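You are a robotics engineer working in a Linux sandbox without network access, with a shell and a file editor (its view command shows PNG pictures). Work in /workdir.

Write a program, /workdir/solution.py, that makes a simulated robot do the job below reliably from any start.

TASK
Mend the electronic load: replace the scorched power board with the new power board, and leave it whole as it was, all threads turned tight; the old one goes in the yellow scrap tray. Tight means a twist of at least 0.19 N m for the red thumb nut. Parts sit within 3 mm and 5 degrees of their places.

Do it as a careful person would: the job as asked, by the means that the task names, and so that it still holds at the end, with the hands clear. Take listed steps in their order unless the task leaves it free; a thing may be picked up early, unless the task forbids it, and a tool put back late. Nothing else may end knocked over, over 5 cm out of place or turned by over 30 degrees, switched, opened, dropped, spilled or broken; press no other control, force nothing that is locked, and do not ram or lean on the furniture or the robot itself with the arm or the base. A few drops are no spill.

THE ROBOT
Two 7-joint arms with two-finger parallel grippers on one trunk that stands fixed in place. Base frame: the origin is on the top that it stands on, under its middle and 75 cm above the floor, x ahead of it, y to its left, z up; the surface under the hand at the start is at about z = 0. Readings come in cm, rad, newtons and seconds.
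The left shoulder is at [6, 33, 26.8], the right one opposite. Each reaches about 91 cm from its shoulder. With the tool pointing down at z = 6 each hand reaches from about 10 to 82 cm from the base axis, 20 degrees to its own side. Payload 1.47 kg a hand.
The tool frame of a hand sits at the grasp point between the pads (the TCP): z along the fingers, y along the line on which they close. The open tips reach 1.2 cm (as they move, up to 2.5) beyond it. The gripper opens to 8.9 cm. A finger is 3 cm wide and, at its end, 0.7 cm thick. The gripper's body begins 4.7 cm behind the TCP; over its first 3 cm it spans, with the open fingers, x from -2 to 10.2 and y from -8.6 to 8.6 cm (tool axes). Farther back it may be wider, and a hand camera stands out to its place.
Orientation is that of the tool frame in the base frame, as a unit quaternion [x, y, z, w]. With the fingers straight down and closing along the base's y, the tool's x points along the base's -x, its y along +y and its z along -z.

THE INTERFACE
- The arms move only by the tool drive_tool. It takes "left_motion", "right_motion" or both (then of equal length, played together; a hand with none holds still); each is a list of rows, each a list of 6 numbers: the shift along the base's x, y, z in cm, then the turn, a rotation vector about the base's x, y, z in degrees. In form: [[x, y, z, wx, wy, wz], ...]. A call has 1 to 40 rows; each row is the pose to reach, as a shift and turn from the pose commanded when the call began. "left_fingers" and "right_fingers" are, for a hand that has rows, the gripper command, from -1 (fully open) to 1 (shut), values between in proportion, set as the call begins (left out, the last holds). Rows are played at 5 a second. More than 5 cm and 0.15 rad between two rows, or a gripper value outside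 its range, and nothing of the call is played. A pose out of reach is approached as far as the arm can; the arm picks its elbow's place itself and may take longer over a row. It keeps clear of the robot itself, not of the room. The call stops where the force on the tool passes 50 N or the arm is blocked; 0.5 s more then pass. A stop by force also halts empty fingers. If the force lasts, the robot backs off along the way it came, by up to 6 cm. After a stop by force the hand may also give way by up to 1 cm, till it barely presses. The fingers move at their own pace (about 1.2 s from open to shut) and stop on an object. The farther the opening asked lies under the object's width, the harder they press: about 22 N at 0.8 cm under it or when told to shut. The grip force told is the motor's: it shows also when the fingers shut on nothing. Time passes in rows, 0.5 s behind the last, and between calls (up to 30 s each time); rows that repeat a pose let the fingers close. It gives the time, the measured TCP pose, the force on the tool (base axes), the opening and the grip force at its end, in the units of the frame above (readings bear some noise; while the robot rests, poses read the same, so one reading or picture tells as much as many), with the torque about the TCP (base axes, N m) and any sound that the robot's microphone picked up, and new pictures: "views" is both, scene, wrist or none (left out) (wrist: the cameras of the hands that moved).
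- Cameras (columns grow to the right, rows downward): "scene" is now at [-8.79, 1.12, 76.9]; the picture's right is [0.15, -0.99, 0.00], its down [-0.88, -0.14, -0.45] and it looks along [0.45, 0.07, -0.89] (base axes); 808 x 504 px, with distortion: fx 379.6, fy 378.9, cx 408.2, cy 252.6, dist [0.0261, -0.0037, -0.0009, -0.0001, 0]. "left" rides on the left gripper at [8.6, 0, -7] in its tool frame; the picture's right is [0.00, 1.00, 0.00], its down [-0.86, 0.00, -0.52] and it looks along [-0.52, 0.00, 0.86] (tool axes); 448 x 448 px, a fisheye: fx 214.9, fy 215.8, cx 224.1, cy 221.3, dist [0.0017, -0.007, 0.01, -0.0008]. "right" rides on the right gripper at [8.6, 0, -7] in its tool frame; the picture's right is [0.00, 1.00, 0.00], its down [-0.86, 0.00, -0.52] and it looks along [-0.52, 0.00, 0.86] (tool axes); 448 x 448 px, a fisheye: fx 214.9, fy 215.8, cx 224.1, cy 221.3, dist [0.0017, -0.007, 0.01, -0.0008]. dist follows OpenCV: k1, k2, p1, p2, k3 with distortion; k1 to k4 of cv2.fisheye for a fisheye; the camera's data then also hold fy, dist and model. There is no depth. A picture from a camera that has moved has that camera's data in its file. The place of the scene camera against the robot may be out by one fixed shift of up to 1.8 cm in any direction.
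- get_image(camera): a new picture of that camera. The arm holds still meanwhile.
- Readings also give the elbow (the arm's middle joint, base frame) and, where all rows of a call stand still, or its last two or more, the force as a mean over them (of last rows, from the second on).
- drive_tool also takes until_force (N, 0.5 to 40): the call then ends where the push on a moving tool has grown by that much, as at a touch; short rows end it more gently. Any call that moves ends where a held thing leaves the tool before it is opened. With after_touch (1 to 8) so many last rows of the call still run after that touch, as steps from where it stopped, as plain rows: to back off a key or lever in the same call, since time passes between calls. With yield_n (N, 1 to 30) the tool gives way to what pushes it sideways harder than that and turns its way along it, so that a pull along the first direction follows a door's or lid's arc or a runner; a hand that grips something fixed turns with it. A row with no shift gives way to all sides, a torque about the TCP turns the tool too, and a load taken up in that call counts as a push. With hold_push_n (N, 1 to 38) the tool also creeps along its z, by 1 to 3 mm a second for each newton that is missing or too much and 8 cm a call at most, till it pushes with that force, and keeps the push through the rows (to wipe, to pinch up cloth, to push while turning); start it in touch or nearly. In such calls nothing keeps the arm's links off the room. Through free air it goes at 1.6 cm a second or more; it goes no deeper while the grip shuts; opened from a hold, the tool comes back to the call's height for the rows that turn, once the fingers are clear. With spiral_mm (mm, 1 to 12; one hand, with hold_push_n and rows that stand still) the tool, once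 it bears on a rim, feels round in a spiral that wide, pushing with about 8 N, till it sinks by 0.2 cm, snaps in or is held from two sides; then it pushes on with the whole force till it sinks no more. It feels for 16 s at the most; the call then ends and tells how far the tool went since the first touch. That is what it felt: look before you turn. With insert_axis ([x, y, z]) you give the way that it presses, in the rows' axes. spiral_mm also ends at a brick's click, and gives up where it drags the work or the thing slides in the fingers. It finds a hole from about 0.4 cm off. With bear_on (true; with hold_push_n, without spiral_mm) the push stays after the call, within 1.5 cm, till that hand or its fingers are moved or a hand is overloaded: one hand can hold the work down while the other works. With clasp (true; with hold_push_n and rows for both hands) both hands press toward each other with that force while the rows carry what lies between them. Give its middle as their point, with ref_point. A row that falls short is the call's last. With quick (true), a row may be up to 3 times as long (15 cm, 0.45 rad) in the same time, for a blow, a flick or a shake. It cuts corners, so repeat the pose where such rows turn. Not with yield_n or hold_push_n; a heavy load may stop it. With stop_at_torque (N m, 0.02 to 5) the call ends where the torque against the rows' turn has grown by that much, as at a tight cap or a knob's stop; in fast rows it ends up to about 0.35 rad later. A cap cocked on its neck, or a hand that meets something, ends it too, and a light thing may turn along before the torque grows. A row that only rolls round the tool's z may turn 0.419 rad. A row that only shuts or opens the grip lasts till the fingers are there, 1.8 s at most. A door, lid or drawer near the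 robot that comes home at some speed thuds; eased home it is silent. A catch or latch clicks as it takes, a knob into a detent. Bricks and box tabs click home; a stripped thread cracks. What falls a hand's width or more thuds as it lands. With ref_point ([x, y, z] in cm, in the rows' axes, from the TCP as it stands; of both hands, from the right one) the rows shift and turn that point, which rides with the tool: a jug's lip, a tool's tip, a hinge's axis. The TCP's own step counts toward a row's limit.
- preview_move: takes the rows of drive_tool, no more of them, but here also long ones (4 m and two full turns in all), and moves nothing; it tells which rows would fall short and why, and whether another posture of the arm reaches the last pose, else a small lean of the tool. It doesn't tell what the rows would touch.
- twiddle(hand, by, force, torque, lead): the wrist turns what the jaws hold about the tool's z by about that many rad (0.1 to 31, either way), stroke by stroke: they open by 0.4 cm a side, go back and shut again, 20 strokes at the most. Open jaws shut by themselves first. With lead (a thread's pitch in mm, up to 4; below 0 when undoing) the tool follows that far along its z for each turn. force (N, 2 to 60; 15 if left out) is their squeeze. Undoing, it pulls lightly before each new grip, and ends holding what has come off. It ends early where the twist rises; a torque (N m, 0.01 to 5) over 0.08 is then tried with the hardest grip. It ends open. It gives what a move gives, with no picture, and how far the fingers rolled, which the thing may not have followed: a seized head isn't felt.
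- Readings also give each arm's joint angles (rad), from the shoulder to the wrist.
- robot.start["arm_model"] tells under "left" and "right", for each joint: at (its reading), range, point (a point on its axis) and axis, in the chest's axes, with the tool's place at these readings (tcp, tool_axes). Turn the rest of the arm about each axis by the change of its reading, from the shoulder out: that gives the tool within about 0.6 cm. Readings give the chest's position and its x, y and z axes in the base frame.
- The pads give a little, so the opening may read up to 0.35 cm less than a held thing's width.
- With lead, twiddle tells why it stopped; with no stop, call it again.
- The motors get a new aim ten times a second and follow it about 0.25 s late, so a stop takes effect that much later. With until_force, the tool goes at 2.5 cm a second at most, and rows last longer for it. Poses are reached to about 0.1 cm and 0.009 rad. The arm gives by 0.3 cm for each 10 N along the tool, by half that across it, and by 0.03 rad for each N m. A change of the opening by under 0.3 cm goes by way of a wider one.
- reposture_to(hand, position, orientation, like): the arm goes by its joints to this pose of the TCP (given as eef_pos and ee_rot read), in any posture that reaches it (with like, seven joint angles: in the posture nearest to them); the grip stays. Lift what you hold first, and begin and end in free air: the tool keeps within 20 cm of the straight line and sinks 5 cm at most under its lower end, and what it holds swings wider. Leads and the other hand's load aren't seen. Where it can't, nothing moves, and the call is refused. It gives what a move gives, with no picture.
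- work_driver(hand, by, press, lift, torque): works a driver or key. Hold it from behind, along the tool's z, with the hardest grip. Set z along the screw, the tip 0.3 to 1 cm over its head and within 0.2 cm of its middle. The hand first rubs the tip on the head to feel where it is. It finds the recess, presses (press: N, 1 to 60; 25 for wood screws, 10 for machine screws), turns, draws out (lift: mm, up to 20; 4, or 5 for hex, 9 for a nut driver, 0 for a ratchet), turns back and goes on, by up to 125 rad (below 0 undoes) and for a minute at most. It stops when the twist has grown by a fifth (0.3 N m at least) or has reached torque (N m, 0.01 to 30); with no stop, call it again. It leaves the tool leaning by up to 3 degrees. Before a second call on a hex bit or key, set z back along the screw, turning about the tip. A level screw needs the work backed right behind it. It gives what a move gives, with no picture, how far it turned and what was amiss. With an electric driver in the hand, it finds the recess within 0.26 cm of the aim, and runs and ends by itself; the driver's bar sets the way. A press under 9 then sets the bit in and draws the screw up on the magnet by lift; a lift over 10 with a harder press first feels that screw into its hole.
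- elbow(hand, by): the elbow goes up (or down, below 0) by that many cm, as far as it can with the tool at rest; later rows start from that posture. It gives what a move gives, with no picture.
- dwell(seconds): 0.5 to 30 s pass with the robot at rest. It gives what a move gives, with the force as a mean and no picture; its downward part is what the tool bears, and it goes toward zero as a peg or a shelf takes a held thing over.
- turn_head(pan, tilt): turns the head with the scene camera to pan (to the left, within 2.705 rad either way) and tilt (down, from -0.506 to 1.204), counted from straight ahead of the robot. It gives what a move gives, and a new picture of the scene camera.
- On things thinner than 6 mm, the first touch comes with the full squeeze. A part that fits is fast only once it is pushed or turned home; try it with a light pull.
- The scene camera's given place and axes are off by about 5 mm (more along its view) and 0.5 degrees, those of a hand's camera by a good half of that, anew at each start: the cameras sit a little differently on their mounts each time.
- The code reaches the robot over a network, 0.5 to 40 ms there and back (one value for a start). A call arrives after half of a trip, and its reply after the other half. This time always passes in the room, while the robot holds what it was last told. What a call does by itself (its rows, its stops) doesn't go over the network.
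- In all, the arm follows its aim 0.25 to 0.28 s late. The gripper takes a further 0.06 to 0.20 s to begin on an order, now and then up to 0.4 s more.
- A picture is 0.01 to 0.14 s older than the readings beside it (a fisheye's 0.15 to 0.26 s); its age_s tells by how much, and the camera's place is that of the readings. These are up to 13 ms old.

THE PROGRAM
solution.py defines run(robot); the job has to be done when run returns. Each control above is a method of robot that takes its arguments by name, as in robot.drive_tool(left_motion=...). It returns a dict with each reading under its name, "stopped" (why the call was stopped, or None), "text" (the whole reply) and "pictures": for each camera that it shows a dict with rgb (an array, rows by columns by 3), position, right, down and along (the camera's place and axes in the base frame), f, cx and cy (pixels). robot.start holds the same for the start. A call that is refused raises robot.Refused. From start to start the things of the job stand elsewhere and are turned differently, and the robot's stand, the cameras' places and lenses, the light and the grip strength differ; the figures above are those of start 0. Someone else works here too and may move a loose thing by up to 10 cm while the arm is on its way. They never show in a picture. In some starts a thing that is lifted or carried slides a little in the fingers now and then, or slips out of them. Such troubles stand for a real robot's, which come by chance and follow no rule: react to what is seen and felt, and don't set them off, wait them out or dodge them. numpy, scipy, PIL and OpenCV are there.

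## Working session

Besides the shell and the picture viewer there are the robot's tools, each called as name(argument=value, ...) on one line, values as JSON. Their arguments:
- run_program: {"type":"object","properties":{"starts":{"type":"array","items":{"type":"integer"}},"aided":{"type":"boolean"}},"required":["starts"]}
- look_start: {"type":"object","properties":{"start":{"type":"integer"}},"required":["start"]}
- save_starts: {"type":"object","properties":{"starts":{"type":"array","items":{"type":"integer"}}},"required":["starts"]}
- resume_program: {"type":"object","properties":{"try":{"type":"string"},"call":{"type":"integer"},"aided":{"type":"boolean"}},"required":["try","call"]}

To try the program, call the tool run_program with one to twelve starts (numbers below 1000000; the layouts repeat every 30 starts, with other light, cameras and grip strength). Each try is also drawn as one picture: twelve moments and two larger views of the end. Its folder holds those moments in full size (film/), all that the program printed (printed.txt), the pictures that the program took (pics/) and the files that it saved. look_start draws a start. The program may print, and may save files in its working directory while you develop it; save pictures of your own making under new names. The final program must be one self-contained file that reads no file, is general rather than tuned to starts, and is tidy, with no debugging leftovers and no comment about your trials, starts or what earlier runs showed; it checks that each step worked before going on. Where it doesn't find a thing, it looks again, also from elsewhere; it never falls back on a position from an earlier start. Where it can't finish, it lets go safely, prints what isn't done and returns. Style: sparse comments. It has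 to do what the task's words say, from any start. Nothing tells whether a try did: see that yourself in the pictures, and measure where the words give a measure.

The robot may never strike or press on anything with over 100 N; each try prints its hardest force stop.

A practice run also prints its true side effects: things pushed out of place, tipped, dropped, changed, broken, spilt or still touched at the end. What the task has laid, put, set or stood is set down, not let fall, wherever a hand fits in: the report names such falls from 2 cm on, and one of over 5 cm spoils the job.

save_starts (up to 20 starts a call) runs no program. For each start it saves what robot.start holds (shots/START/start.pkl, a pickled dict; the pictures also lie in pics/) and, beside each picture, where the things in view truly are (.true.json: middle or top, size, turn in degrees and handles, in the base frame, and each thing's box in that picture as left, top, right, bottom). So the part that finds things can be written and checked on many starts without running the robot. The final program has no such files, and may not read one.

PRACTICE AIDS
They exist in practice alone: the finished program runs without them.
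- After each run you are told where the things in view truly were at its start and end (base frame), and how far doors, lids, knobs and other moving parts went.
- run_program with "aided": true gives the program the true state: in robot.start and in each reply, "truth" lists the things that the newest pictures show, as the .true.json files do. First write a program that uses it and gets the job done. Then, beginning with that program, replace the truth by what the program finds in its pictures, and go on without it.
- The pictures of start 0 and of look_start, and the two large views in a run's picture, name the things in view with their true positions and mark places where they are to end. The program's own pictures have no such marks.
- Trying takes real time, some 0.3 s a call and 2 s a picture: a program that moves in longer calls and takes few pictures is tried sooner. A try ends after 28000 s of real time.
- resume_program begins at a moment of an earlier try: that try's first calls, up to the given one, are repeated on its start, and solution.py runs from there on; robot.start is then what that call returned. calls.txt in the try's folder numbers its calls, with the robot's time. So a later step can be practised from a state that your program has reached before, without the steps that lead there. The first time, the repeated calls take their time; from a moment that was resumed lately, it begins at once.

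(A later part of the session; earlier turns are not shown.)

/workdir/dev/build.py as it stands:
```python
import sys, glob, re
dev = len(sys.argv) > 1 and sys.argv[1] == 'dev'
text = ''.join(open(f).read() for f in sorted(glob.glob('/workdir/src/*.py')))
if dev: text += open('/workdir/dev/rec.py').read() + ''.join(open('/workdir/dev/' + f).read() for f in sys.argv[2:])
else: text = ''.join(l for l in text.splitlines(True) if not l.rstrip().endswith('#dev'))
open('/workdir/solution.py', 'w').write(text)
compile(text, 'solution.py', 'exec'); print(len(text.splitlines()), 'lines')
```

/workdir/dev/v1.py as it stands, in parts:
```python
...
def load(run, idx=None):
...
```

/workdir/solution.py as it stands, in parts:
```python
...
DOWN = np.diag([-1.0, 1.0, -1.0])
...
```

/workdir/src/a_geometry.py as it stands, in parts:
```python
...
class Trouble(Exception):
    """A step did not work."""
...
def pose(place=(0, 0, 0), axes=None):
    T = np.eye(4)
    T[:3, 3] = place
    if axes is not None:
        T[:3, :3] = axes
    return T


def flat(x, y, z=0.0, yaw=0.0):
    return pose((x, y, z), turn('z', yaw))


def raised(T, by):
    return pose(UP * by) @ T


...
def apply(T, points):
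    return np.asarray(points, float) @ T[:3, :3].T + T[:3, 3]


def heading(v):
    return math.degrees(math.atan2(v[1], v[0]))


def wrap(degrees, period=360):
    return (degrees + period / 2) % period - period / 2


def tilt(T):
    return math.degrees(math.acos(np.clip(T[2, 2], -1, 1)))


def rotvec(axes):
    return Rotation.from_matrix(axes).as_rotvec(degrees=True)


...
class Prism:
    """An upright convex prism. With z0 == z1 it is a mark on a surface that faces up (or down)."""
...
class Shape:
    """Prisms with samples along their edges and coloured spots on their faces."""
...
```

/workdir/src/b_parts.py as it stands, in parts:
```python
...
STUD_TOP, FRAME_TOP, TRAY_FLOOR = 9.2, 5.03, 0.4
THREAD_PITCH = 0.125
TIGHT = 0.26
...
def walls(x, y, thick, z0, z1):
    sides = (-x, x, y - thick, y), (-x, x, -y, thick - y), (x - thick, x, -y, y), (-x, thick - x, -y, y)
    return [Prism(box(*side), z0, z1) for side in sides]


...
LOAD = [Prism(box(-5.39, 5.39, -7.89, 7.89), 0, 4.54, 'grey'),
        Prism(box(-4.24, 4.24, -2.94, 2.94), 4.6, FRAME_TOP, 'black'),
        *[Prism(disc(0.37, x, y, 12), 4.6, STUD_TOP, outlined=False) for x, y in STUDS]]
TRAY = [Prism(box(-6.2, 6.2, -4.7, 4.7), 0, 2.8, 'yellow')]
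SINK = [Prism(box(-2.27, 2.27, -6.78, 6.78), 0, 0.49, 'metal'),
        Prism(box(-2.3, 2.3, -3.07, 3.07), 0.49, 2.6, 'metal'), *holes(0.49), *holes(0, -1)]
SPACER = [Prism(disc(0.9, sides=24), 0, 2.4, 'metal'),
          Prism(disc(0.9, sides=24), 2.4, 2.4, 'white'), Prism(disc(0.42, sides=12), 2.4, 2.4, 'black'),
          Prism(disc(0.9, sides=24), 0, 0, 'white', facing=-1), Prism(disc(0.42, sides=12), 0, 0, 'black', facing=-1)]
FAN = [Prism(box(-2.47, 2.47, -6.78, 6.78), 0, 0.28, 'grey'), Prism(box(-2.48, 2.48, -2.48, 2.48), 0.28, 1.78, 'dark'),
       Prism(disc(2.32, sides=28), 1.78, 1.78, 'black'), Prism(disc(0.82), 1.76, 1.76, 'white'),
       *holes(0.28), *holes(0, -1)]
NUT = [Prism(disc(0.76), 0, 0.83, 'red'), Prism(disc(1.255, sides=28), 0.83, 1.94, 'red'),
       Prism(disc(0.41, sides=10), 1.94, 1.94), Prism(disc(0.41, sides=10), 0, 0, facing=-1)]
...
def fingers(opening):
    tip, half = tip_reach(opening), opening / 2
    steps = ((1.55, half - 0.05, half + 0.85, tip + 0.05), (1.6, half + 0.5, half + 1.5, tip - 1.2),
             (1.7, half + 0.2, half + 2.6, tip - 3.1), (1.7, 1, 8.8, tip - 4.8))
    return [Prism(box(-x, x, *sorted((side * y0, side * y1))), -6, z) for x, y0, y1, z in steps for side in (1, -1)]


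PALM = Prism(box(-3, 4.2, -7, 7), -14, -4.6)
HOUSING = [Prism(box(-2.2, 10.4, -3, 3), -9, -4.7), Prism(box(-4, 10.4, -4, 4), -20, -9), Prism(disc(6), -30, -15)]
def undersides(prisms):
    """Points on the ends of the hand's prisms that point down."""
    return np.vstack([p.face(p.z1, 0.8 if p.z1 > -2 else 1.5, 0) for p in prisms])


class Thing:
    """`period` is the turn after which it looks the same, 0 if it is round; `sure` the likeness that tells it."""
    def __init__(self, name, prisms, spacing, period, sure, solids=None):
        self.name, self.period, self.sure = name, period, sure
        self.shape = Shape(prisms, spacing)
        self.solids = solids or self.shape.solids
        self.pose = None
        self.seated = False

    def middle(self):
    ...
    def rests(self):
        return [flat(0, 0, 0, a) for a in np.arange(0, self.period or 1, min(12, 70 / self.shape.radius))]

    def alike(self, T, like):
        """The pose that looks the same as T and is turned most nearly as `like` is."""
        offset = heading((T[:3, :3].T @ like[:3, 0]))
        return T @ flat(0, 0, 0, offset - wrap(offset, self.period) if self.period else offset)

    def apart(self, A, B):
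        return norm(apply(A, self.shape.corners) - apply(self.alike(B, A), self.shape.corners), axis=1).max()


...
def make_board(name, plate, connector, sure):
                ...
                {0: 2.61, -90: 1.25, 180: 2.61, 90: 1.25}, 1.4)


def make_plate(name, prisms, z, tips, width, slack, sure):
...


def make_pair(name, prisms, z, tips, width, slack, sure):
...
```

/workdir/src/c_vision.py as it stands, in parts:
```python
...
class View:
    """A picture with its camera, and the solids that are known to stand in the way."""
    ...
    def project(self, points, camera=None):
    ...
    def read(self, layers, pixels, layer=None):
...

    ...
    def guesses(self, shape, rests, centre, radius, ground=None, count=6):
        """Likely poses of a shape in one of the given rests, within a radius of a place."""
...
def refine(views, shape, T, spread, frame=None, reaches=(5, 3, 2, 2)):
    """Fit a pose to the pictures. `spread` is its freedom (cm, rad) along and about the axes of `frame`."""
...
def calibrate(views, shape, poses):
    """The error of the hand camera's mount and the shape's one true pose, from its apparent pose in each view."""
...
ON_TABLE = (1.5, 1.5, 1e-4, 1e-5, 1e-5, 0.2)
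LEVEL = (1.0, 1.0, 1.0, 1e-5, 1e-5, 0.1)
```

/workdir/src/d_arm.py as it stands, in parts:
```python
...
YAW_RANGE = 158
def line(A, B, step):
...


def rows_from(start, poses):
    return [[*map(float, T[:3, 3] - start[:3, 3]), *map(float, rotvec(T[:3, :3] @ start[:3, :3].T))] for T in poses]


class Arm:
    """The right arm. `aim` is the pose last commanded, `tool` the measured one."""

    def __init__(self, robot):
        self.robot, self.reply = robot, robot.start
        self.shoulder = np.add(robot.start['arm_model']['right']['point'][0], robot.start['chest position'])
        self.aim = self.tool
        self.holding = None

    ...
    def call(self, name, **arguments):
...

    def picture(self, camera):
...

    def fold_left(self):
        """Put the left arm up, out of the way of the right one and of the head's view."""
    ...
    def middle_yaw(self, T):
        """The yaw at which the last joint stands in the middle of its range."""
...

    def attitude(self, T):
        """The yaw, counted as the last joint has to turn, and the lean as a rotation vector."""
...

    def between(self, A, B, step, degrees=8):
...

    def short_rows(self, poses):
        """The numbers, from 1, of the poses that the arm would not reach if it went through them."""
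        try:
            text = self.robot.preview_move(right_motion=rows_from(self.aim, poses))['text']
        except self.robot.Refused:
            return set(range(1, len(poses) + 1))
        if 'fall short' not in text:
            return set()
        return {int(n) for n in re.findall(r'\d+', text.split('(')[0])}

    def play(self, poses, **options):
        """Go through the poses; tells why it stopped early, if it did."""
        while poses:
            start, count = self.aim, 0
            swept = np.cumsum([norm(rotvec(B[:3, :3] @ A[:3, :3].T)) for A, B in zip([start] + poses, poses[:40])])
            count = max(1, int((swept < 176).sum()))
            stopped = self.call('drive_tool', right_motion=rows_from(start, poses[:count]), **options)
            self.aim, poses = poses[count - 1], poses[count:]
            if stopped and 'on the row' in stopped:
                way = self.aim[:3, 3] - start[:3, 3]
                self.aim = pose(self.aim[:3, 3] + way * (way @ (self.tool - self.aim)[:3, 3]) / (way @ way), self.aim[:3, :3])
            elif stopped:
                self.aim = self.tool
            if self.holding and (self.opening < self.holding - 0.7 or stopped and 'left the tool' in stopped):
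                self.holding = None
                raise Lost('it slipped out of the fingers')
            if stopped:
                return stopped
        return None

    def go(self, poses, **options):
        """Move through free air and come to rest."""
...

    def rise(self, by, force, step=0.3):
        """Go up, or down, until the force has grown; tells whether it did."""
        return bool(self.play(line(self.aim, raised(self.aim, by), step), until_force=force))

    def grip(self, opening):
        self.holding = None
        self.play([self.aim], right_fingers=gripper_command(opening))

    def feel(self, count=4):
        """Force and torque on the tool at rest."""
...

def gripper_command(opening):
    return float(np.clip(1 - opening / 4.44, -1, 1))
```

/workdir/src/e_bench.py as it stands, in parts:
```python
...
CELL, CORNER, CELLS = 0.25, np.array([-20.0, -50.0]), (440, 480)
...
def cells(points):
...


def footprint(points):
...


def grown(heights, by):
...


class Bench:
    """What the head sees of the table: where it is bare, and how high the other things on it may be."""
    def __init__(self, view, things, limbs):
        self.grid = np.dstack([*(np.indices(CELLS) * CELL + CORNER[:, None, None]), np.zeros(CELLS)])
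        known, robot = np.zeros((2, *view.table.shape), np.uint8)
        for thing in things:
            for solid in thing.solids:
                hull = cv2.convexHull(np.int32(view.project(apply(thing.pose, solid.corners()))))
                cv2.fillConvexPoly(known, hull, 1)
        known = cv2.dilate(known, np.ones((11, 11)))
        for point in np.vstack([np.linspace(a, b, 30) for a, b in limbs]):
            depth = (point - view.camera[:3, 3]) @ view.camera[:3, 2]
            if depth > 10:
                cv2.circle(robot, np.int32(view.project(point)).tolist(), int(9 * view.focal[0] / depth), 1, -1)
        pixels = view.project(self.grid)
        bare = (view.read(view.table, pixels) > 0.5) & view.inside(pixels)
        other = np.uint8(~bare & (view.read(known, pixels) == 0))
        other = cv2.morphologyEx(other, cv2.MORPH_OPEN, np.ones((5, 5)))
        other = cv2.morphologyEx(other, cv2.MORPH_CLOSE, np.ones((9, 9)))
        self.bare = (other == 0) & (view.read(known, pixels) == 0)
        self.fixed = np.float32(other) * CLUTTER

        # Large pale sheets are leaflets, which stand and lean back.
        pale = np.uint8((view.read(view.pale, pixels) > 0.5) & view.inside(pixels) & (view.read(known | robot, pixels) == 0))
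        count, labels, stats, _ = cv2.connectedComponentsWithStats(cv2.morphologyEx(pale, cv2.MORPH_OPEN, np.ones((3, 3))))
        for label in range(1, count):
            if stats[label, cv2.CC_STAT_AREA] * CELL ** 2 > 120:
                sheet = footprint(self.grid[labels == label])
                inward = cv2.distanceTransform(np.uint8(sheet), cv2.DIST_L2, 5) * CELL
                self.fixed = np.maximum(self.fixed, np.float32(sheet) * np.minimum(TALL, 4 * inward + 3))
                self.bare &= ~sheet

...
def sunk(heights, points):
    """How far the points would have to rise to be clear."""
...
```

View /workdir/v/a.png

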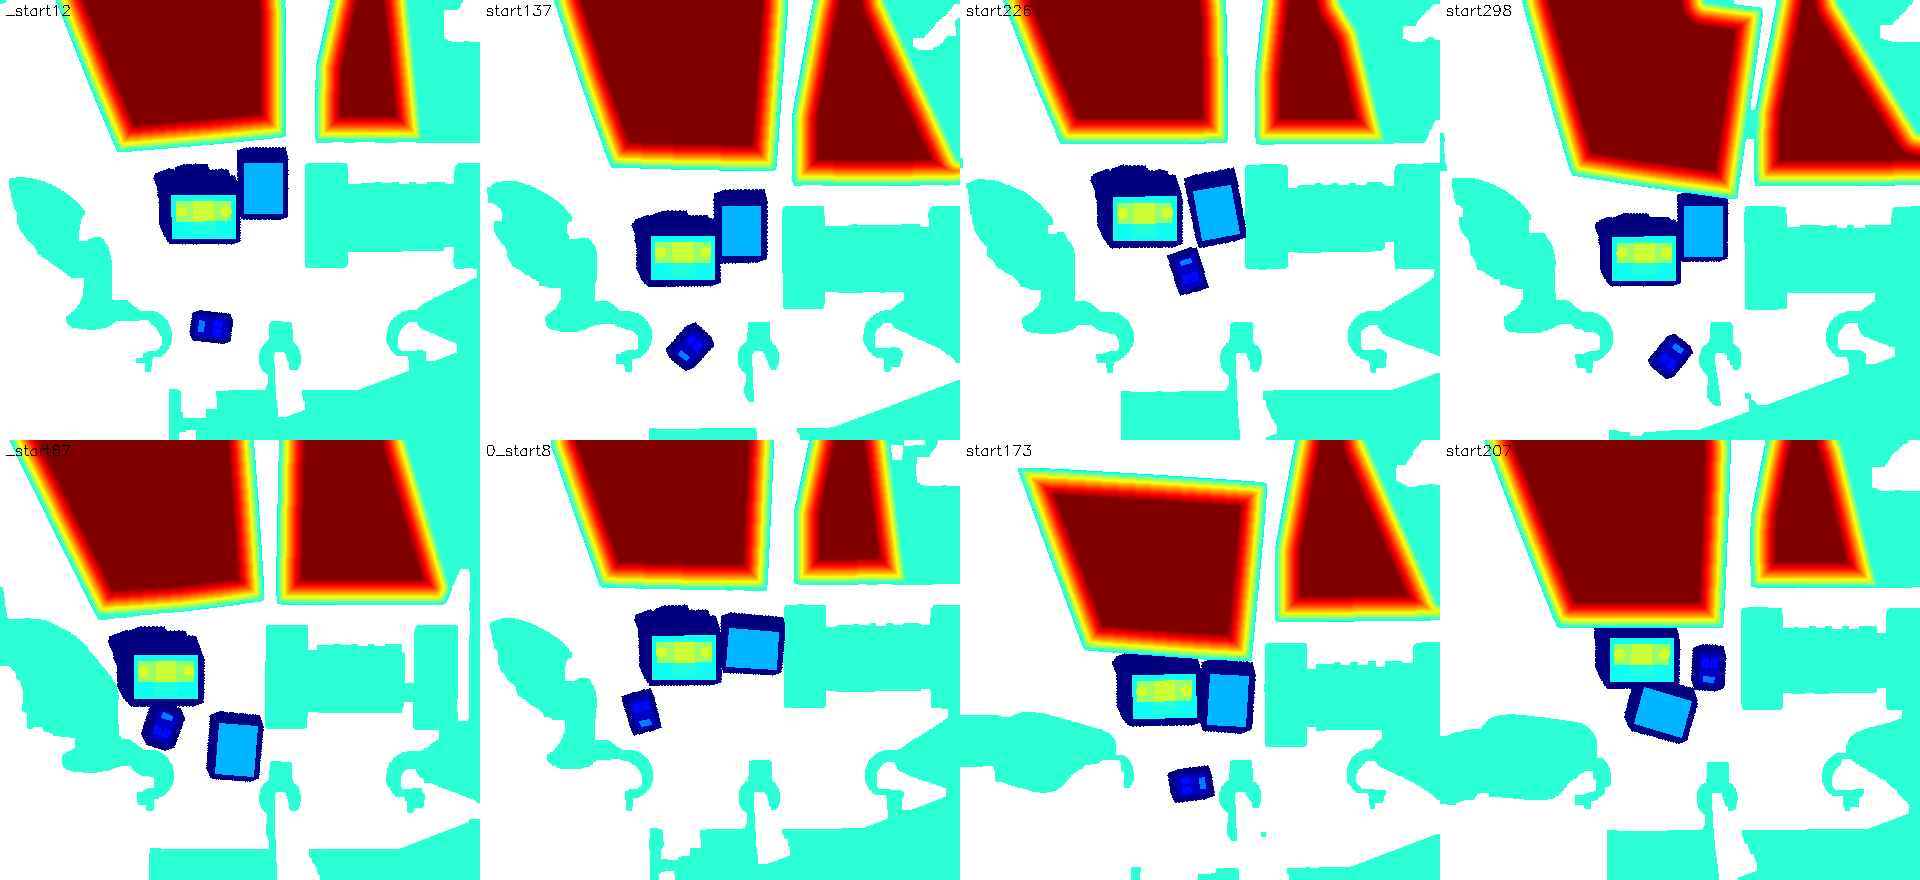

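```bash
cd /workdir && python3 - <<'EOF'
e = open('src/e_bench.py').read()
e = e.replace("self.bare = (other == 0) & (view.read(known, pixels) == 0)", "self.bare = (other == 0) & (view.read(known | robot, pixels) == 0)")
open('src/e_bench.py', 'w').write(e)
d = open('src/d_arm.py').read()
old = d[d.index("def rows_from"):d.index("class Arm")]
d = d.replace(old, '''def rows_from(start, poses):
    rows, before = [], np.zeros(3)
    for T in poses:
        v = rotvec(T[:3, :3] @ start[:3, :3].T)
        before = min(v, v - 360 * v / (norm(v) + 1e-12), key=lambda w: norm(w - before))
        rows.append([*map(float, T[:3, 3] - start[:3, 3]), *map(float, before)])
    return rows


''')
d = d.replace("            start, count = self.aim, 0\n", "            start = self.aim\n")
d = d.replace('''    def short_rows(''', '''    def through(self, stops, step, degrees=8):
        path = [self.aim]
        for stop in stops:
            path += self.between(path[-1], stop, step, degrees)
        return path

    def short_rows(''')
d = d.replace('''    def rise(self, by, force, step=0.3):
        """Go up, or down, until the force has grown; tells whether it did."""
        return bool(self.play(line(self.aim, raised(self.aim, by), step), until_force=force))

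    def grip(self, opening):
        self.holding = None
        self.play([self.aim], right_fingers=gripper_command(opening))
''', '''    def meets(self, goal, force, step=0.4):
        """Go straight toward a place until the force has grown; tells whether it did."""
        return bool(self.play(line(self.aim, pose(goal[:3, 3], self.aim[:3, :3]), step), until_force=force))

    def rise(self, by, force, step=0.4):
        return self.meets(raised(self.aim, by), force, step)

    def grip(self, opening):
        self.holding = None
        self.play([self.aim], right_fingers=float(np.clip(1 - opening / 4.44, -1, 1)))
''')
d = d[:d.index("\n\ndef gripper_command")]
open('src/d_arm.py', 'w').write(d)
EOF
cat > src/f_job.py <<'EOF'


# ---------------------------------------------------------------- the job

WORK = np.array([26.0, 14.0, 0.0])
OPEN_AIR = [(27, 2, 18), (30, -8, 20), (24, 10, 18)]
LOOK, CARRY = 3.0, 3.6
LEANS = (0, 8, -8, 15, -15, 25, -25)
PECKS = [(0, 0)] * 2 + [(r * math.cos(a), r * math.sin(a)) for r, start in ((0.11, 0), (0.2, 0.5))
                        for a in start + np.array([0, 3, 1, 4, 2, 5]) * np.pi / 3]


class Eyes:
    """Where the things are, and how to look for them."""

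    def __init__(self, robot):
        self.arm = Arm(robot)
        self.load = Thing('load', LOAD, 0.4, 360, 0.5, [LOAD[0], *walls(4.24, 2.94, 0.3, 4.6, FRAME_TOP), *LOAD[2:]])
        self.tray = Thing('scrap tray', TRAY, 0.6, 180, 0.4,
                          [Prism(TRAY[0].outline, 0, TRAY_FLOOR), *walls(6.2, 4.7, 0.3, 0, 2.8)])
        self.old = make_board('scorched board', 'dark', 'dark', 0.35)
        self.new = make_board('new board', 'green', 'yellow', 0.45)
        self.sink = make_plate('heat sink', SINK, 5.2, 1.37, 6.2, 1.0, 0.3)
        self.fan = make_plate('fan', FAN, 8.1, 0.66, 5.0, 1.6, 0.35)
        self.spacers = make_pair('spacer', SPACER, 5.7, 0.88, 1.8, 1.6, 0.4)
        self.nuts = make_pair('nut', NUT, 8.4, 0.8, 2.55, 0.9, 0.45)
        self.parts = [self.new, self.old, self.sink, *self.spacers, self.fan, *self.nuts]
        for part in self.parts[1:]:
            part.seated = True
        self.held = self.hold = self.bench = None
        self.mount, self.head_shift = np.eye(4), np.eye(4)

    def standing(self, *but):
        return [t for t in (self.load, self.tray, *self.parts) if t.pose is not None and t is not self.held and t not in but]

    def assembly(self):
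        """The load with what now sits on its studs."""
        on = [p.moved(part.seat[:3, 3]) for part in self.parts[2:] if part.seated for p in part.shape.prisms if p.facing > 0]
        return Shape(LOAD + on, 0.6)

    def settle(self, thing, T):
        if thing is self.load:
            for part in self.parts:
                if part.seated:
                    part.pose = T @ (part.seat if thing.pose is None else inv(thing.pose) @ part.pose)
        thing.pose = T if thing.pose is None else thing.alike(T, thing.pose)

    def look(self):
        view = View(self.arm.picture('right'), self.mount)
        view.hand = [(fingers(self.arm.opening) + [PALM], self.arm.tool)]
        return view

    def head_view(self, pan=0.35, down=1.12):
        self.arm.call('turn_head', pan=pan, tilt=down)
        view = View(self.arm.picture('scene'))
        view.camera, view.hand = self.head_shift @ view.camera, []
        return view

    def screen(self, view, *but):
        """Tell the view what may hide things in it."""
        view.blockers = view.hand + [(t.solids, t.pose) for t in self.standing(*but)]
        if self.held and self.held not in but:
            view.blockers.append((self.held.solids, self.arm.tool @ self.hold))

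    def spot(self, thing, view, centre=None, radius=13):
        """Find a thing in a picture, where it is expected or else round about; tells whether that worked."""
        shape, found = thing.shape, []
        if thing.pose is not None:
            self.screen(view, thing)
            T = refine([view], shape, thing.pose, ON_TABLE, reaches=(8, 5, 3, 2, 2))
            found.append((view.likeness(shape, T) + 0.08, T))
        if not found or found[0][0] < thing.sure + 0.25:
            self.screen(view, thing, *[p for p in self.parts if p.seated and thing is self.load])
            shape = self.assembly() if thing is self.load else shape
            for T in view.guesses(shape, thing.rests(), thing.pose[:3, 3] if centre is None else centre, radius):
                T = refine([view], shape, T, ON_TABLE)
                found.append((view.likeness(shape, T), T))
        likeness, T = max(found, key=lambda f: f[0], default=(0, None))
        note('spot', thing.name, np.array([f[0] for f in found]), T is not None and T[:3, 3], T is not None and round(heading(T[:, 0]), 1), thing.pose is not None and T is not None and round(thing.apart(thing.pose, T), 2))  #dev
        if likeness < thing.sure:
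            return False
        if thing is self.load and thing.pose is not None and thing.apart(thing.pose, T) < 0.15:
            yaw = heading(T[:, 0]) + wrap(heading(thing.pose[:, 0]) - heading(T[:, 0])) / 2
            T = flat(*(T[:3, 3] + thing.pose[:3, 3]) / 2, yaw)
        self.settle(thing, T)
        return True

    def check_hold(self, view):
        """Follow the held part if it has slid between the pads."""
        part, tool = self.held, self.arm.tool
        self.screen(view, part)
        pads = tool @ pose(UP * 2)
        kept = refine([view], part.shape, tool @ self.hold, HELD_FAST, pads)
        slid = refine([view], part.shape, tool @ self.hold, HELD_LOOSE, pads, (10, 6, 4, 2, 2))
        note('hold', part.name, np.array([view.likeness(part.shape, T) for T in (kept, slid)]), (inv(tool) @ slid - self.hold)[:3, 3], rotvec((inv(tool) @ slid @ inv(self.hold))[:3, :3]))  #dev
        if view.likeness(part.shape, slid) > view.likeness(part.shape, kept) + 0.15:
            self.hold = inv(tool) @ slid


class Moves(Eyes):
    """Getting the hand about without touching anything."""

    def hand_points(self, opening, tips=True):
        return undersides(fingers(opening)[0 if tips else 4:] + HOUSING)

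    def clear(self, T, opening, heights, tips=True):
        return sunk(heights, apply(T, self.hand_points(opening, tips))) < -0.2

    def detour(self, goal, place):
        return [pose(place, self.arm.aim[:3, :3]), pose(place, goal[:3, :3])]

    def lead_in(self, T):
        """A roomy way to above a pose, for asking what the arm can reach."""
        up = [raised(U, max(0, 18 - U[2, 3])) for U in (self.arm.aim, T)]
        return self.arm.through([up[0], *self.detour(T, OPEN_AIR[0]), up[1]], 25, 80)[1:]

    def in_reach(self, T, above=LOOK):
        if abs(self.arm.attitude(T)[0] - self.arm.middle_yaw(T)) > YAW_RANGE:
            return False
        path = self.lead_in(T) + [raised(T, above), T]
        return not self.arm.short_rows(path) & {len(path) - 1, len(path)}

    def route(self, stops, heights, points):
        """Rows through the stops, as low as is safe with a part in hand, and the height at which they end."""
        path = self.arm.through(stops, 1.6 if self.held else 2.5)
        given = np.array([T[2, 3] for T in path])
        need = given + [sunk(heights, apply(T, points)) for T in path]
        if need.max() > max(24, need[0] + 2, need[-1] + 2):
            return None
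        level = np.r_[max(need[0], given[0]), need[1:-1], max(need[-1], given[-1])]
        level = np.minimum(np.maximum.accumulate(level), np.maximum.accumulate(level[::-1])[::-1])
        if not self.held or len(stops) > 1:
            level = np.maximum(level, given)
        corners = [raised(path[0], level[0] - given[0])]
        for i in range(1, len(path)):
            if min(level[i - 1:i + 1]) < max(need[i - 1:i + 1]) - 0.4:
                low = i - 1 if level[i - 1] < level[i] else i
                corners.append(raised(path[low], max(level[i - 1:i + 1]) - given[low]))
            corners.append(raised(path[i], level[i] - given[i]))
        return self.arm.through(corners, 2.1 if self.held else 4, 8.3)[1:]

    def travel(self, goal, opening=None):
        """Go to a pose over whatever stands between."""
        arm = self.arm
        heights = np.maximum(grown(self.bench.heights(self.standing()), 1.5) + 1, CARRY)
        points = [self.hand_points(w) for w in {arm.opening, opening or arm.opening}]
        points = np.vstack(points + ([apply(self.hold, self.held.points)] if self.held else []))
        for stops in [[]] + [self.detour(goal, place) for place in OPEN_AIR]:
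            rows = self.route(stops + [goal], heights, points)
            if rows and not arm.short_rows(rows[::-max(3, len(rows) // 35 + 1)][::-1] + [goal]):
                break
        else:
            raise Trouble('there is no free way for the hand')
        note('travel', len(stops), len(rows), 'top', round(max(T[2, 3] for T in rows), 1))  #dev
        arm.go(rows, **({} if opening is None else {'right_fingers': gripper_command(opening)}))
        if opening is not None and abs(arm.opening - opening) > 0.3:
            arm.grip(opening)
        if arm.aim[2, 3] > goal[2, 3] + 0.15:
            if arm.meets(goal, 5, 0.5):
                raise Trouble('the hand met something on its way down')
            arm.go([goal])

    def views_of(self, place, yaws, height):
        """Pictures of a place from above, with the hand turned each way that it can be."""
        heights = grown(self.bench.heights(self.standing()), 1.5)
        inward = (OPEN_AIR[0] - place) * [1, 1, 0]
        inward /= max(norm(inward), 12)
        for yaw in yaws:
            for shift in (0, 4, 8, 12):
                T = flat(*(place + inward * shift)[:2], height, yaw) @ pose((2, 0, 0), DOWN)
                if self.clear(T, 8.8, heights) and self.in_reach(T, 0):
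                    self.travel(T, None if self.held else 8.8)
                    yield self.look()
                    break

    def hunt(self, thing):
        """Look for a thing round its last place from several sides, then all over the table."""
        note('hunt', thing.name)  #dev
        centre = thing.middle()
        for view in self.views_of(centre, (-20, -140, -260, -80), max(centre[2] + 9, 14)):
            if self.spot(thing, view, centre, 18):
                return
        self.travel(pose((34, -22, 30), DOWN))
        if self.spot(thing, self.head_view(), WORK, 35):
            return
        for place in ((20, 0, 0), (20, 20, 0), (38, 0, 0), (36, 24, 0)):
            for view in self.views_of(np.array(place, float), (-20, -160), 16):
                if self.spot(thing, view, place, 18):
                    return
        raise Trouble(f'the {thing.name} is nowhere to be seen')

    def follow(self, thing, view):
        """Bring a thing's pose up to date; tells whether it was where it was expected."""
        before, here = thing.pose, self.spot(thing, view)
        if not here:
            self.hunt(thing)
        return here and thing.apart(before, thing.pose) < 0.7

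    def survey(self):
        """Find the things from the head, calibrate the hand's camera on the load, and map the table."""
        arm = self.arm
        arm.go(arm.through([raised(arm.aim, max(0, 37 - arm.aim[2, 3])), pose((34, -22, 37), DOWN)], 3)[1:])
        arm.fold_left()
        wanted, view = (self.load, self.tray, self.new), None
        for pan, down in ((0.35, 1.12), (0.1, 1.2), (0.6, 1.0), (0.3, 0.9)):
            if any(t.pose is None for t in wanted):
                other = self.head_view(pan, down)
                view = view or other
                for thing in wanted:
                    if thing.pose is None:
                        self.spot(thing, other, WORK, 34)
        if self.load.pose is None:
            raise Trouble('the load is nowhere to be seen')
        self.map_bench(view)
        seen = self.load.pose
        moved = self.calibrate_hand()
        if not moved:
            self.head_shift = self.load.pose @ inv(seen)
            view.camera = self.head_shift @ view.camera
            for thing in (self.tray, self.new):
                if thing.pose is not None:
                    thing.pose = self.head_shift @ thing.pose
            self.map_bench(view)
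        for thing in wanted:
            if thing.pose is None:
                thing.pose = pose(WORK)
                self.hunt(thing)

    def map_bench(self, view):
        start, limbs = self.arm.robot.start, [((0, 0, 0), (0, 0, 30))]
        self.elbows = getattr(self, 'elbows', None) or {s: (self.arm.reply[f'{s}_elbow'], self.arm.hand(s)) for s in ('left', 'right')}
        for side, (elbow, hand) in self.elbows.items():
            shoulder = np.add(start['arm_model'][side]['point'][0], start['chest position'])
            joints = [shoulder * [1, 1, 0], shoulder, elbow, apply(hand, -24 * UP), hand[:3, 3]]
            limbs += zip(joints, joints[1:])
        self.bench = Bench(view, self.standing(), limbs)

    def calibrate_hand(self):
        """Tells whether the load was somewhere else than the head saw it."""
        shape, start = self.assembly(), self.load.pose
        for _ in range(3):
            views, poses = [], []
            for view in self.views_of(apply(self.load.pose, [1, 0, 0]), (0, -45, -90, -135, -180), 15.5):
                view.blockers = view.hand
                tries = view.guesses(shape, [pose(axes=self.load.pose[:3, :3])], self.load.pose[:3, 3], 3.5, count=4)
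                tries = [refine([view], shape, T, (1, 1, 1, 0.01, 0.01, 0.05), reaches=(8, 5, 3, 2, 2)) for T in tries]
                T = max(tries, key=lambda T: view.likeness(shape, T), default=None)
                note('cal view', T is not None and round(view.likeness(shape, T), 2))  #dev
                if T is None or view.likeness(shape, T) < 0.55:
                    break
                views.append(view)
                poses.append(T)
            if len(views) >= 3:
                for _ in range(2):
                    mount, T = calibrate(views, shape, poses)
                    poses = [T] * len(views)
                    for view in views:
                        view.camera = view.told @ mount
                note('cal', mount[:3, 3], rotvec(mount[:3, :3]), T[:3, 3], heading(T[:, 0]), np.array([v.likeness(shape, T) for v in views]))  #dev
                if min(view.likeness(shape, T) for view in views) > 0.5:
                    self.mount = mount
                    self.settle(self.load, T)
                    return self.load.apart(start, T) > 3
            self.hunt(self.load)
        raise Trouble("the hand's camera could not be calibrated")


class Job(Moves):
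    """Taking parts and putting them where they belong."""

    def lands(self, part, goal, hold, width, heights):
        """Whether the hand can put a part that it holds so at a goal, and let go there."""
        T, on_table = goal @ inv(hold), goal[2, 3] < 0.2
        return self.clear(T, width + part.slack, heights, on_table) and self.in_reach(T, self.drop(part, goal))

    def drop(self, part, goal):
        return CARRY if goal[2, 3] < 2 else part.depth + 1

    def choose_grasp(self, part, goals):
        """A spin and lean of the hand at which it can take the part; if there is one, such as serves at a goal too."""
        heights, fallback = grown(self.bench.heights(self.standing(part)), 0.25), None
        if part.period:
            spins = list(part.widths)
        elif part.seated:
            spins = [heading(part.pose[:3, :3].T @ self.load.pose[:3, 1]) + a for a in (180, 0)]
        else:
            spins = sorted(range(0, 360, 30), key=lambda s: abs(wrap(heading(part.pose[:, 0]) + s + 40)))
        for lean in LEANS:
            for spin in spins:
                T, width = part.pose @ part.grasp(spin, lean), part.width(spin)
                if self.clear(T, width + part.slack, heights, not part.seated) and self.in_reach(T):
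                    hold = inv(part.grasp(spin if part.period else 0, lean))
                    if not goals or any(self.lands(part, goal, hold, width, heights) for goal in goals):
                        return spin, lean
                    fallback = fallback or (spin, lean)
                    if not part.period:
                        break
        if fallback is None:
            raise Trouble(f'the {part.name} is out of reach')
        return fallback

    def close_on(self, part, choose):
        """Come to the part from above and shut the fingers on it; gives the grasp."""
        arm = self.arm
        for _ in range(5):
            spin, lean = choose()
            note('grasp', part.name, round(spin), lean)  #dev
            grasp, opening = part.grasp(spin, lean), part.width(spin) + part.slack
            self.travel(raised(part.pose @ grasp, LOOK), opening)
            if self.follow(self.load if part.seated else part, self.look()):
                break
        else:
            raise Trouble(f'the {part.name} does not stay in its place')
        target = part.pose @ grasp
        arm.go(arm.between(arm.aim, raised(target, LOOK - 0.5), 2))
        if arm.meets(target, 5):
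            raise Trouble(f'the fingers met something above the {part.name}')
        self.shut(part, part.width(spin))
        return spin, lean

    def shut(self, part, width):
        self.arm.grip(0)
        if abs(self.arm.opening - width) > 0.3:
            note('opening', self.arm.opening)  #dev
            self.arm.grip(width + part.slack)
            raise Trouble(f'the fingers did not get the {part.name}')

    def have(self, part, spin, lean):
        """The pads have centred the part and turned it square; along them it is where it was seen."""
        shift = apply(inv(self.arm.tool), apply(part.pose, part.pinch)) - apply(inv(part.grasp(spin, lean)), part.pinch)
        self.held, self.hold = part, pose(shift * [1, 0, 1]) @ inv(part.grasp(spin if part.period else 0, lean))
        self.width = self.arm.holding = part.width(spin)
        note('have', part.name, shift)  #dev

    def take(self, part, goals=()):
        if self.held is part:
            return
        if part.lost:
            self.hunt(part)
            part.lost = False
        if part.seated and part in self.nuts:
            self.unscrew(part)
        else:
            self.have(part, *self.close_on(part, lambda: self.choose_grasp(part, goals)))
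        top = raised(self.arm.aim, self.load.pose[2, 3] + part.seat[2, 3] + part.depth + 1 - part.pose[2, 3] if part.seated else 1)
        part.seated = False
        for _ in range(6):
            if not self.arm.meets(top, 8):
                return
            top = self.give_way() @ top
        raise Trouble(f'the {part.name} is stuck')

    def give_way(self):
        """A small shift with the sideways push on the tool."""
        push = self.arm.feel(1)[:3] * [1, 1, 0]
        return pose(push * 0.05 / max(norm(push), 1.5))

    def height_over(self, goal):
        return (self.arm.tool @ self.hold)[2, 3] - goal[2, 3]

    def lower(self, goal, shift=np.eye(4), careful=()):
        """Lower the held part until it touches, slowly where that is expected; gives its height over the goal."""
        target, rows = shift @ goal @ inv(self.hold), []
        height = self.arm.aim[2, 3] - target[2, 3]
        start, span = self.arm.aim[:3, 3] - target[:3, 3], max(height + 0.35, 0.1)
        while height > -0.35:
            height -= 0.1 if any(-0.35 < height - level < 0.65 for level in (0, *careful)) else 0.35
            rows.append(pose(target[:3, 3] + UP * height + start * [1, 1, 0] * max(0, 1 - len(rows)) / 2, self.arm.aim[:3, :3]))
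        touched = self.arm.play(rows, until_force=3)
        note('lower', self.held.name, bool(touched), round(self.height_over(goal), 2), ((self.arm.tool @ self.hold) - goal)[:2, 3] * 10)  #dev
        return self.height_over(goal)

    def let_go(self, T):
        part, self.held = self.held, None
        part.pose = T
        self.arm.grip(self.width + part.slack)
        if self.arm.rise(LOOK, 8, 0.5):
            raise Trouble(f'the fingers caught on the {part.name}')
        self.arm.go([self.arm.aim])

    def first_landing(self, goals):
        heights = grown(self.bench.heights(self.standing()), 0.25)
        return next((goal for goal in goals if self.lands(self.held, goal, self.hold, self.width, heights)), None)

    def spots(self, part, taken):
        """Poses on the bare table with room round them, the nearest to the load first."""
        grid = self.bench.grid[::4, ::4].reshape(-1, 3)
        away = [norm(grid[:, :2] - place, axis=1) for place in (self.arm.shoulder[:2], self.arm.shoulder[:2] * [1, -1], (0, 0))]
        grid = grid[(away[0] > 26) & (away[0] < 66) & (away[1] > 19) & (away[2] > 15)
                    & (grid[:, 0] > 10) & (grid[:, 0] < self.load.pose[0, 3] + 3)]
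        room, found = cv2.distanceTransform(np.uint8(~taken), cv2.DIST_L2, 5) * CELL, []
        for spin in (0, -45, -90, 45, -135, 90, 180):
            T = flat(0, 0, 0, heading(self.load.pose[:, 0]) + spin)
            fits = grid[room[cells(grid[:, None] + apply(T, part.points))].min(1) > 2.2]
            cost = norm(fits - self.load.pose[:3, 3], axis=1) + abs(spin) / 25
            found += [(cost[i], pose(fits[i]) @ T) for i in np.argsort(cost)[:60:4]]
        return [T for _, T in sorted(found, key=lambda f: f[0])]

    def parking(self, part):
        taken = ~self.bench.bare | (self.bench.heights(self.standing()) > 0)
        taken |= grown(np.uint8(footprint(apply(self.load.pose, self.load.shape.corners))), 1.5) > 0
        for plate in (self.sink, self.fan):
            for T in self.spots(plate, taken)[:plate.seated]:
                taken |= footprint(apply(T, plate.shape.corners))
        return self.spots(part, taken)

    def vacant(self, view, part, goal):
        self.screen(view)
        points = self.bench.grid[grown(np.uint8(footprint(apply(goal, part.shape.corners))), 1) > 0]
        points = points[view.seen(points, [])]
        note('vacant', len(points), len(points) and (view.read(view.table, view.project(points)) < 0.5).mean())  #dev
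        return (view.read(view.table, view.project(points)) < 0.5).sum() < 0.25 * len(points) + 10

    def park(self, part):
        """Take a part and set it down on the table."""
        self.take(part)
        goal = self.first_landing(self.parking(part))
        if goal is None:
            raise Trouble(f'there is no room for the {part.name}')
        self.travel(raised(goal @ inv(self.hold), CARRY))
        view = self.look()
        self.check_hold(view)
        if self.vacant(view, part, goal):
            self.arm.go(self.arm.between(self.arm.aim, raised(goal @ inv(self.hold), CARRY - 0.5), 2))
            if self.lower(goal) < 0.45:
                self.let_go(goal)
                self.follow(part, self.look())
                return
        self.bench.bare &= ~footprint(apply(goal, part.shape.corners))
        raise Trouble(f'something is in the way of the {part.name}')

    def tray_goals(self):
        return [self.tray.pose @ flat(0, 0, TRAY_FLOOR, a + b) @ pose((0.7, 0, 0)) for b in (0, 12, -12) for a in (0, 180)]

    def carry(self, part, goals, base):
        """Bring a part to above a goal on a base that may have been moved; gives the goal."""
        self.take(part, goals())
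        for _ in range(4):
            goal = self.first_landing(sorted(goals(), key=lambda T: norm(rotvec(T[:3, :3] @ (self.arm.aim @ self.hold)[:3, :3].T))))
            if goal is None:
                self.park(part)
                raise Trouble(f'the {part.name} needs another grip')
            on_base = inv(base.pose) @ goal
            self.travel(raised(goal @ inv(self.hold), self.drop(part, goal)))
            view, hold = self.look(), self.hold
            self.check_hold(view)
            if self.follow(base, view) and part.apart(hold, self.hold) < 0.3:
                return base.pose @ on_base
        raise Trouble(f'the {part.name} could not be lined up')

    def in_tray(self, part):
        return part is not self.held and (abs(apply(inv(self.tray.pose) @ part.pose, part.shape.corners)) < [6.3, 4.8, 4]).all()

    def scrap(self, part):
        goal = self.carry(part, self.tray_goals, self.tray)
        self.arm.go(self.arm.between(self.arm.aim, raised(goal @ inv(self.hold), CARRY - 0.3), 2))
        if self.lower(goal) > 0.6:
            raise Trouble(f'the {part.name} does not go into the tray')
        self.let_go(goal)
        self.follow(part, self.look())
        if not self.in_tray(part):
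            raise Trouble(f'the {part.name} is not in the tray')

    def seat_goals(self, part):
        return [self.load.pose @ part.seat @ flat(0, 0, 0, spin) for spin in ((0,) if part.period else (-90, 90))]

    def pecks(self, part, goal):
        """Hold the part just over its place, a little differently each time; gives the goal and the shift."""
        on_load = inv(self.load.pose) @ goal
        for count, (x, y) in enumerate(PECKS):
            if count:
                self.arm.rise(part.depth + (0.3 if count % 4 != 1 else 1) - self.height_over(goal), 10)
            if count % 4 == 1:
                self.arm.go([self.arm.aim])
                view = self.look()
                self.check_hold(view)
                if not self.follow(self.load, view):
                    break
                goal = self.load.pose @ on_load
            shift = pose((x, y, 0))
            self.arm.go(self.arm.between(self.arm.aim, raised(shift @ goal @ inv(self.hold), part.depth + 0.3), 2))
            yield goal, shift
        raise Trouble(f'the {part.name} does not go onto its place')

    def fit(self, part):
        """Put a part on its seat, over the studs or into the frame."""
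        for goal, shift in self.pecks(part, self.carry(part, lambda: self.seat_goals(part), self.load)):
            for _ in range(6):
                height = self.lower(goal, shift, [part.depth])
                if not 0.18 < height < part.depth - 0.4:
                    break
                shift = self.give_way() @ shift
            if height <= 0.18:
                break
        part.seated = True
        self.let_go(goal)
        self.confirm(part)

    def misplacement(self, part, view):
        """How far from its seat the picture shows a part."""
        self.screen(view, part)
        seat = self.load.pose @ part.seat
        T = refine([view], part.shape, seat, ON_SEAT)
        note('seat', part.name, round(view.likeness(part.shape, T), 2), (inv(seat) @ T)[:3, 3], rotvec((inv(seat) @ T)[:3, :3]))  #dev
        return part.apart(seat, T) if view.likeness(part.shape, T) > part.sure * 0.7 else math.inf

    def confirm(self, part):
        view = self.look()
        if self.follow(self.load, view) and self.misplacement(part, view) < 0.3:
            return
        for view in self.views_of(part.middle(), (0, -90, -180), 15):
            if self.follow(self.load, view) and self.misplacement(part, view) < 0.3:
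                return
        part.seated, part.lost = False, True
        raise Trouble(f'the {part.name} is not on its seat')

    def arc(self, nut):
        """The lean of the hand, and the lowest and highest spin about the stud, for strokes of up to 170 degrees."""
        arm, seat = self.arm, self.load.pose @ nut.seat
        heights, best = grown(self.bench.heights(self.standing(nut)), 0.25), (0, 0, 0)
        middle = arm.middle_yaw(seat @ nut.grasp(0, 0)) - heading(seat[:, 0])
        spins = middle + np.arange(-150, 151, 12.0)
        for lean in (0, 6, 10, 14):
            poses = [seat @ nut.grasp(spin, lean) for spin in spins]
            lead = self.lead_in(poses[12]) + poses[12:0:-4]
            short = arm.short_rows(lead + [raised(T, LOOK) for T in poses])
            free = [len(lead) + i + 1 not in short and self.clear(T, 3.5, heights, False) for i, T in enumerate(poses)]
            for high in range(len(spins) - 1, -1, -1):
                low = high
                while free[high] and low > max(0, high - 14) and free[low - 1]:
                    low -= 1
                if spins[high] - spins[low] > best[2] - best[1] + 1:
                    best = lean, spins[low], spins[high]
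            if best[2] - best[1] > 130:
                break
        note('arc', nut.name, np.array(best))  #dev
        if best[2] - best[1] < 45:
            raise Trouble(f'the {nut.name} is out of reach')
        return best

    def stroke(self, centre, degrees, climb, **options):
        """Turn the hand about an upright axis."""
        start = self.arm.aim
        count = math.ceil(abs(degrees) / (21 if tilt(start @ pose(axes=DOWN)) < 0.6 else 8))
        turns = [flat(*centre[:2], climb * t, degrees * t) @ flat(*-centre[:2]) for t in np.arange(1, count + 1) / count]
        return self.arm.play([T @ start for T in turns], **options)

    def regrip(self, nut, spin, lean):
        """Open, turn back to the given spin, and shut on the nut again."""
        arm, target = self.arm, nut.pose @ nut.grasp(spin, lean)
        arm.grip(nut.width(0) + nut.slack)
        self.stroke(nut.pose[:3, 3], arm.attitude(target)[0] - arm.attitude(arm.aim)[0], 0)
        arm.go(arm.between(arm.aim, target, 1))
        self.shut(nut, nut.width(0))

    def on_thread(self):
        return self.arm.rise(0.5, 4, 0.1)

    def grip_on_stud(self, nut, end):
        arcs = []

        def choose():
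            nut.pose = raised(self.load.pose @ nut.seat, nut.pose[2, 3] - nut.seat[2, 3])
            arcs.append(self.arc(nut))
            return arcs[-1][end], arcs[-1][0]

        self.close_on(nut, choose)
        return arcs[-1]

    def unscrew(self, nut):
        lean, low, high = self.grip_on_stud(nut, 1)
        climb = THREAD_PITCH * (high - low) / 360
        for _ in range(math.ceil(1.6 * nut.depth / climb)):
            self.have(nut, low, lean)
            self.held = self.arm.holding = None
            if self.stroke(nut.pose[:3, 3], high - low, climb):
                raise Trouble(f'the {nut.name} does not turn')
            nut.pose = raised(nut.pose, climb)
            if not self.on_thread():
                self.held, self.arm.holding = nut, self.width
                note('free', nut.pose[2, 3])  #dev
                return
            self.regrip(nut, low, lean)
        raise Trouble(f'the {nut.name} does not come off')

    def start_thread(self, nut):
        lean, low, high = self.arc(nut)
        climb = THREAD_PITCH * (high - low) / 360
        goal = self.carry(nut, lambda: [self.load.pose @ nut.seat @ flat(0, 0, 0, high)], self.load)
        for goal, shift in self.pecks(nut, goal):
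            self.arm.rise(-0.7, 3, 0.1)
            height, centre = self.height_over(goal), (shift @ goal)[:3, 3]
            note('touch', round(height, 2), ((self.arm.tool @ self.hold) - goal)[:2, 3] * 10)  #dev
            if abs(height - nut.depth + 0.05) > 0.25:
                continue
            before = self.arm.attitude(self.arm.aim)[0]
            cocked = self.stroke(centre, low - high, -climb - 0.03, stop_at_torque=0.15)
            if not cocked and self.on_thread():
                self.held, nut.seated = None, True
                nut.pose = raised(self.load.pose @ nut.seat, height - climb)
                self.regrip(nut, high, lean)
                return lean, low, high
            self.stroke(centre, before - self.arm.attitude(self.arm.aim)[0], climb)

    def screw_on(self, nut):
        arm = self.arm
        lean, low, high = self.grip_on_stud(nut, 2) if nut.seated else self.start_thread(nut)
        for _ in range(math.ceil(1.6 * nut.depth / THREAD_PITCH * 360 / (high - low))):
            before = arm.attitude(arm.aim)[0]
            snug = self.stroke(nut.pose[:3, 3], low - high, THREAD_PITCH * (low - high) / 360, stop_at_torque=0.12)
            nut.pose = raised(nut.pose, THREAD_PITCH * (arm.attitude(arm.aim)[0] - before) / 360)
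            note('stroke', round(nut.pose[2, 3], 3), snug and snug[:70], arm.reply['right_wrist_force'], arm.reply['right_ft_torque'])  #dev
            self.regrip(nut, high, lean)
            if snug and self.tighten(nut):
                break
            if snug:
                self.regrip(nut, high, lean)
        else:
            raise Trouble(f'the {nut.name} does not get tight')
        self.held, self.width = nut, nut.width(0)
        self.let_go(self.load.pose @ nut.seat)
        self.confirm(nut)

    def tighten(self, nut):
        """Turn on in small steps until the twist at rest is enough; tells whether it got there."""
        for _ in range(14):
            self.stroke(nut.pose[:3, 3], -3, 0)
            twist_now = self.arm.feel(2)[5]
            if twist_now > TIGHT - 0.04 and (twist_now + 3 * self.arm.feel(6)[5]) / 4 > TIGHT:
                return True
        return False

    def recover(self):
        """Get the hand clear after a step has failed."""
        arm = self.arm
        if self.held and not arm.holding:
            part, self.held = self.held, None
            part.pose, part.seated, part.lost = arm.tool @ self.hold, False, True
            part.pose = flat(*part.pose[:2, 3], 0, heading(part.pose[:, 0]))
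        if not self.held and arm.opening < 3.4:
            arm.grip(3.4)
        arm.rise(LOOK, 10)

    def insist(self, step, part):
        for attempt in range(6):
            try:
                if attempt:
                    self.recover()
                return step(part)
            except (Trouble, self.arm.robot.Refused) as trouble:
                print(f'{part.name}: {trouble}')
                note('TROUBLE', part.name, trouble)  #dev
        raise Trouble(f'gave up on the {part.name}')

    def steps(self):
        return ([(f'take off the {p.name}', self.park, p) for p in (*self.nuts, self.fan, *self.spacers, self.sink)]
                + [('put the scorched board in the tray', self.scrap, self.old)]
                + [(f'fit the {p.name}', self.fit, p) for p in (self.new, self.sink, *self.spacers, self.fan)]
                + [(f'screw on the {p.name}', self.screw_on, p) for p in self.nuts])

    def withdraw(self):
        self.recover()
        if self.held:
            self.park(self.held)
        self.travel(pose(OPEN_AIR[1], DOWN), 8.8)


def run(robot):
    job = Job(robot)
    steps = job.steps()
    JOB.append(job)  #dev
    try:
        job.survey()
        while steps:
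            note('STEP', steps[0][0])  #dev
            job.insist(*steps[0][1:])
            steps.pop(0)
        print('The load is mended.')
    except (Trouble, robot.Refused) as trouble:
        print(f'Stopped: {trouble}. Not done: {", ".join(step[0] for step in steps)}.')
    try:
        if job.bench:
            job.withdraw()
    except (Trouble, robot.Refused) as trouble:
        print(f'The hand could not withdraw: {trouble}.')
EOF
python3 - <<'EOF'
d = open('/workdir/src/d_arm.py').read()
d = d.replace("right_fingers=float(np.clip(1 - opening / 4.44, -1, 1)))", "right_fingers=gripper_command(opening))")
d = d.replace("def rows_from(", '''def gripper_command(opening):
    return float(np.clip(1 - opening / 4.44, -1, 1))


def rows_from(''')
open('/workdir/src/d_arm.py', 'w').write(d)
c = open('/workdir/src/c_vision.py').read()
c = c.replace("LEVEL = (1.0, 1.0, 1.0, 1e-5, 1e-5, 0.1)\n", '''ON_SEAT = (0.05, 0.05, 0.1, 0.01, 0.01, 0.01)
HELD_FAST = (0.01, 0.01, 0.01, 0.001, 0.001, 0.001)
HELD_LOOSE = (0.5, 0.01, 0.5, 0.002, 0.3, 0.003)
''')
open('/workdir/src/c_vision.py', 'w').write(c)
b = open('/workdir/src/b_parts.py').read()
b = b.replace("        self.seated = False\n", "        self.seated = self.lost = False\n")
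open('/workdir/src/b_parts.py', 'w').write(b)
EOF
cat > dev/rec.py <<'EOF'


# ---- practice recorder ----
import pickle as _pk, traceback as _tb, time as _time
np.set_printoptions(precision=2, suppress=True, linewidth=200)
JOB, _NOTES, _REC = [], [], []
def note(*a):
    r = _REC[0]
    _NOTES.append('%4d %4d %6.1f ' % (len(r.log), len(r.shots) - 1, r.last['clock']) + ' '.join(str(x) for x in a))
class _Rec:
    def __init__(s, robot):
        s._r = robot; s.start = robot.start; s.Refused = robot.Refused; s.log = []; s.shots = []; s.last = robot.start
    def __getattr__(s, name):
        f = getattr(s._r, name)
        def g(**k):
            try: r = f(**k)
            except s.Refused as e:
                s.log.append((name, k, 'REFUSED ' + str(e))); note('REFUSED', name, e); raise
            lite = {a: b for a, b in r.items() if a not in ('pictures', 'truth', 'text')}
            if name not in ('get_image', 'preview_move'): s.last = r
            s.log.append((name, k, lite if name != 'preview_move' else r['text']))
            odd = [a for a in lite if a not in s.start and 'mean force' not in a]
            if odd and name != 'preview_move': note('ODD', [(a, lite[a]) for a in odd])
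            if name == 'get_image':
                j = JOB[0] if JOB else None
                state = j and dict(mount=j.mount, held=j.held and j.held.name, hold=j.hold, poses={t.name: (t.pose, t.seated) for t in (j.load, j.tray, *j.parts)})
                for cam in r['pictures']:
                    s.shots.append((_NOTES[-1][17:] if _NOTES else '', cam, {'pictures': r['pictures'], 'truth': r.get('truth'), 'call': len(s.log), 'state': state}, {a: b for a, b in s.last.items() if a not in ('pictures', 'truth', 'text', 'arm_model')}))
            return r
        return g
    def save(s):
        _pk.dump(s.shots, open('shots.pkl', 'wb')); _pk.dump(({a: b for a, b in s.start.items() if a != 'pictures'}, s.log), open('log.pkl', 'wb'))
        open('notes.txt', 'w').write('\n'.join(_NOTES) + '\n')
_run = run
def run(robot):
    r = _Rec(robot); _REC[:] = [r]
    try: _run(r)
    except Exception:
        note(_tb.format_exc()); print(_tb.format_exc()[-400:])
    finally: r.save()
EOF
python3 dev/build.py dev; python3 -m pyflakes solution.py 2>/dev/null | head
```

```text
1459 lines
```

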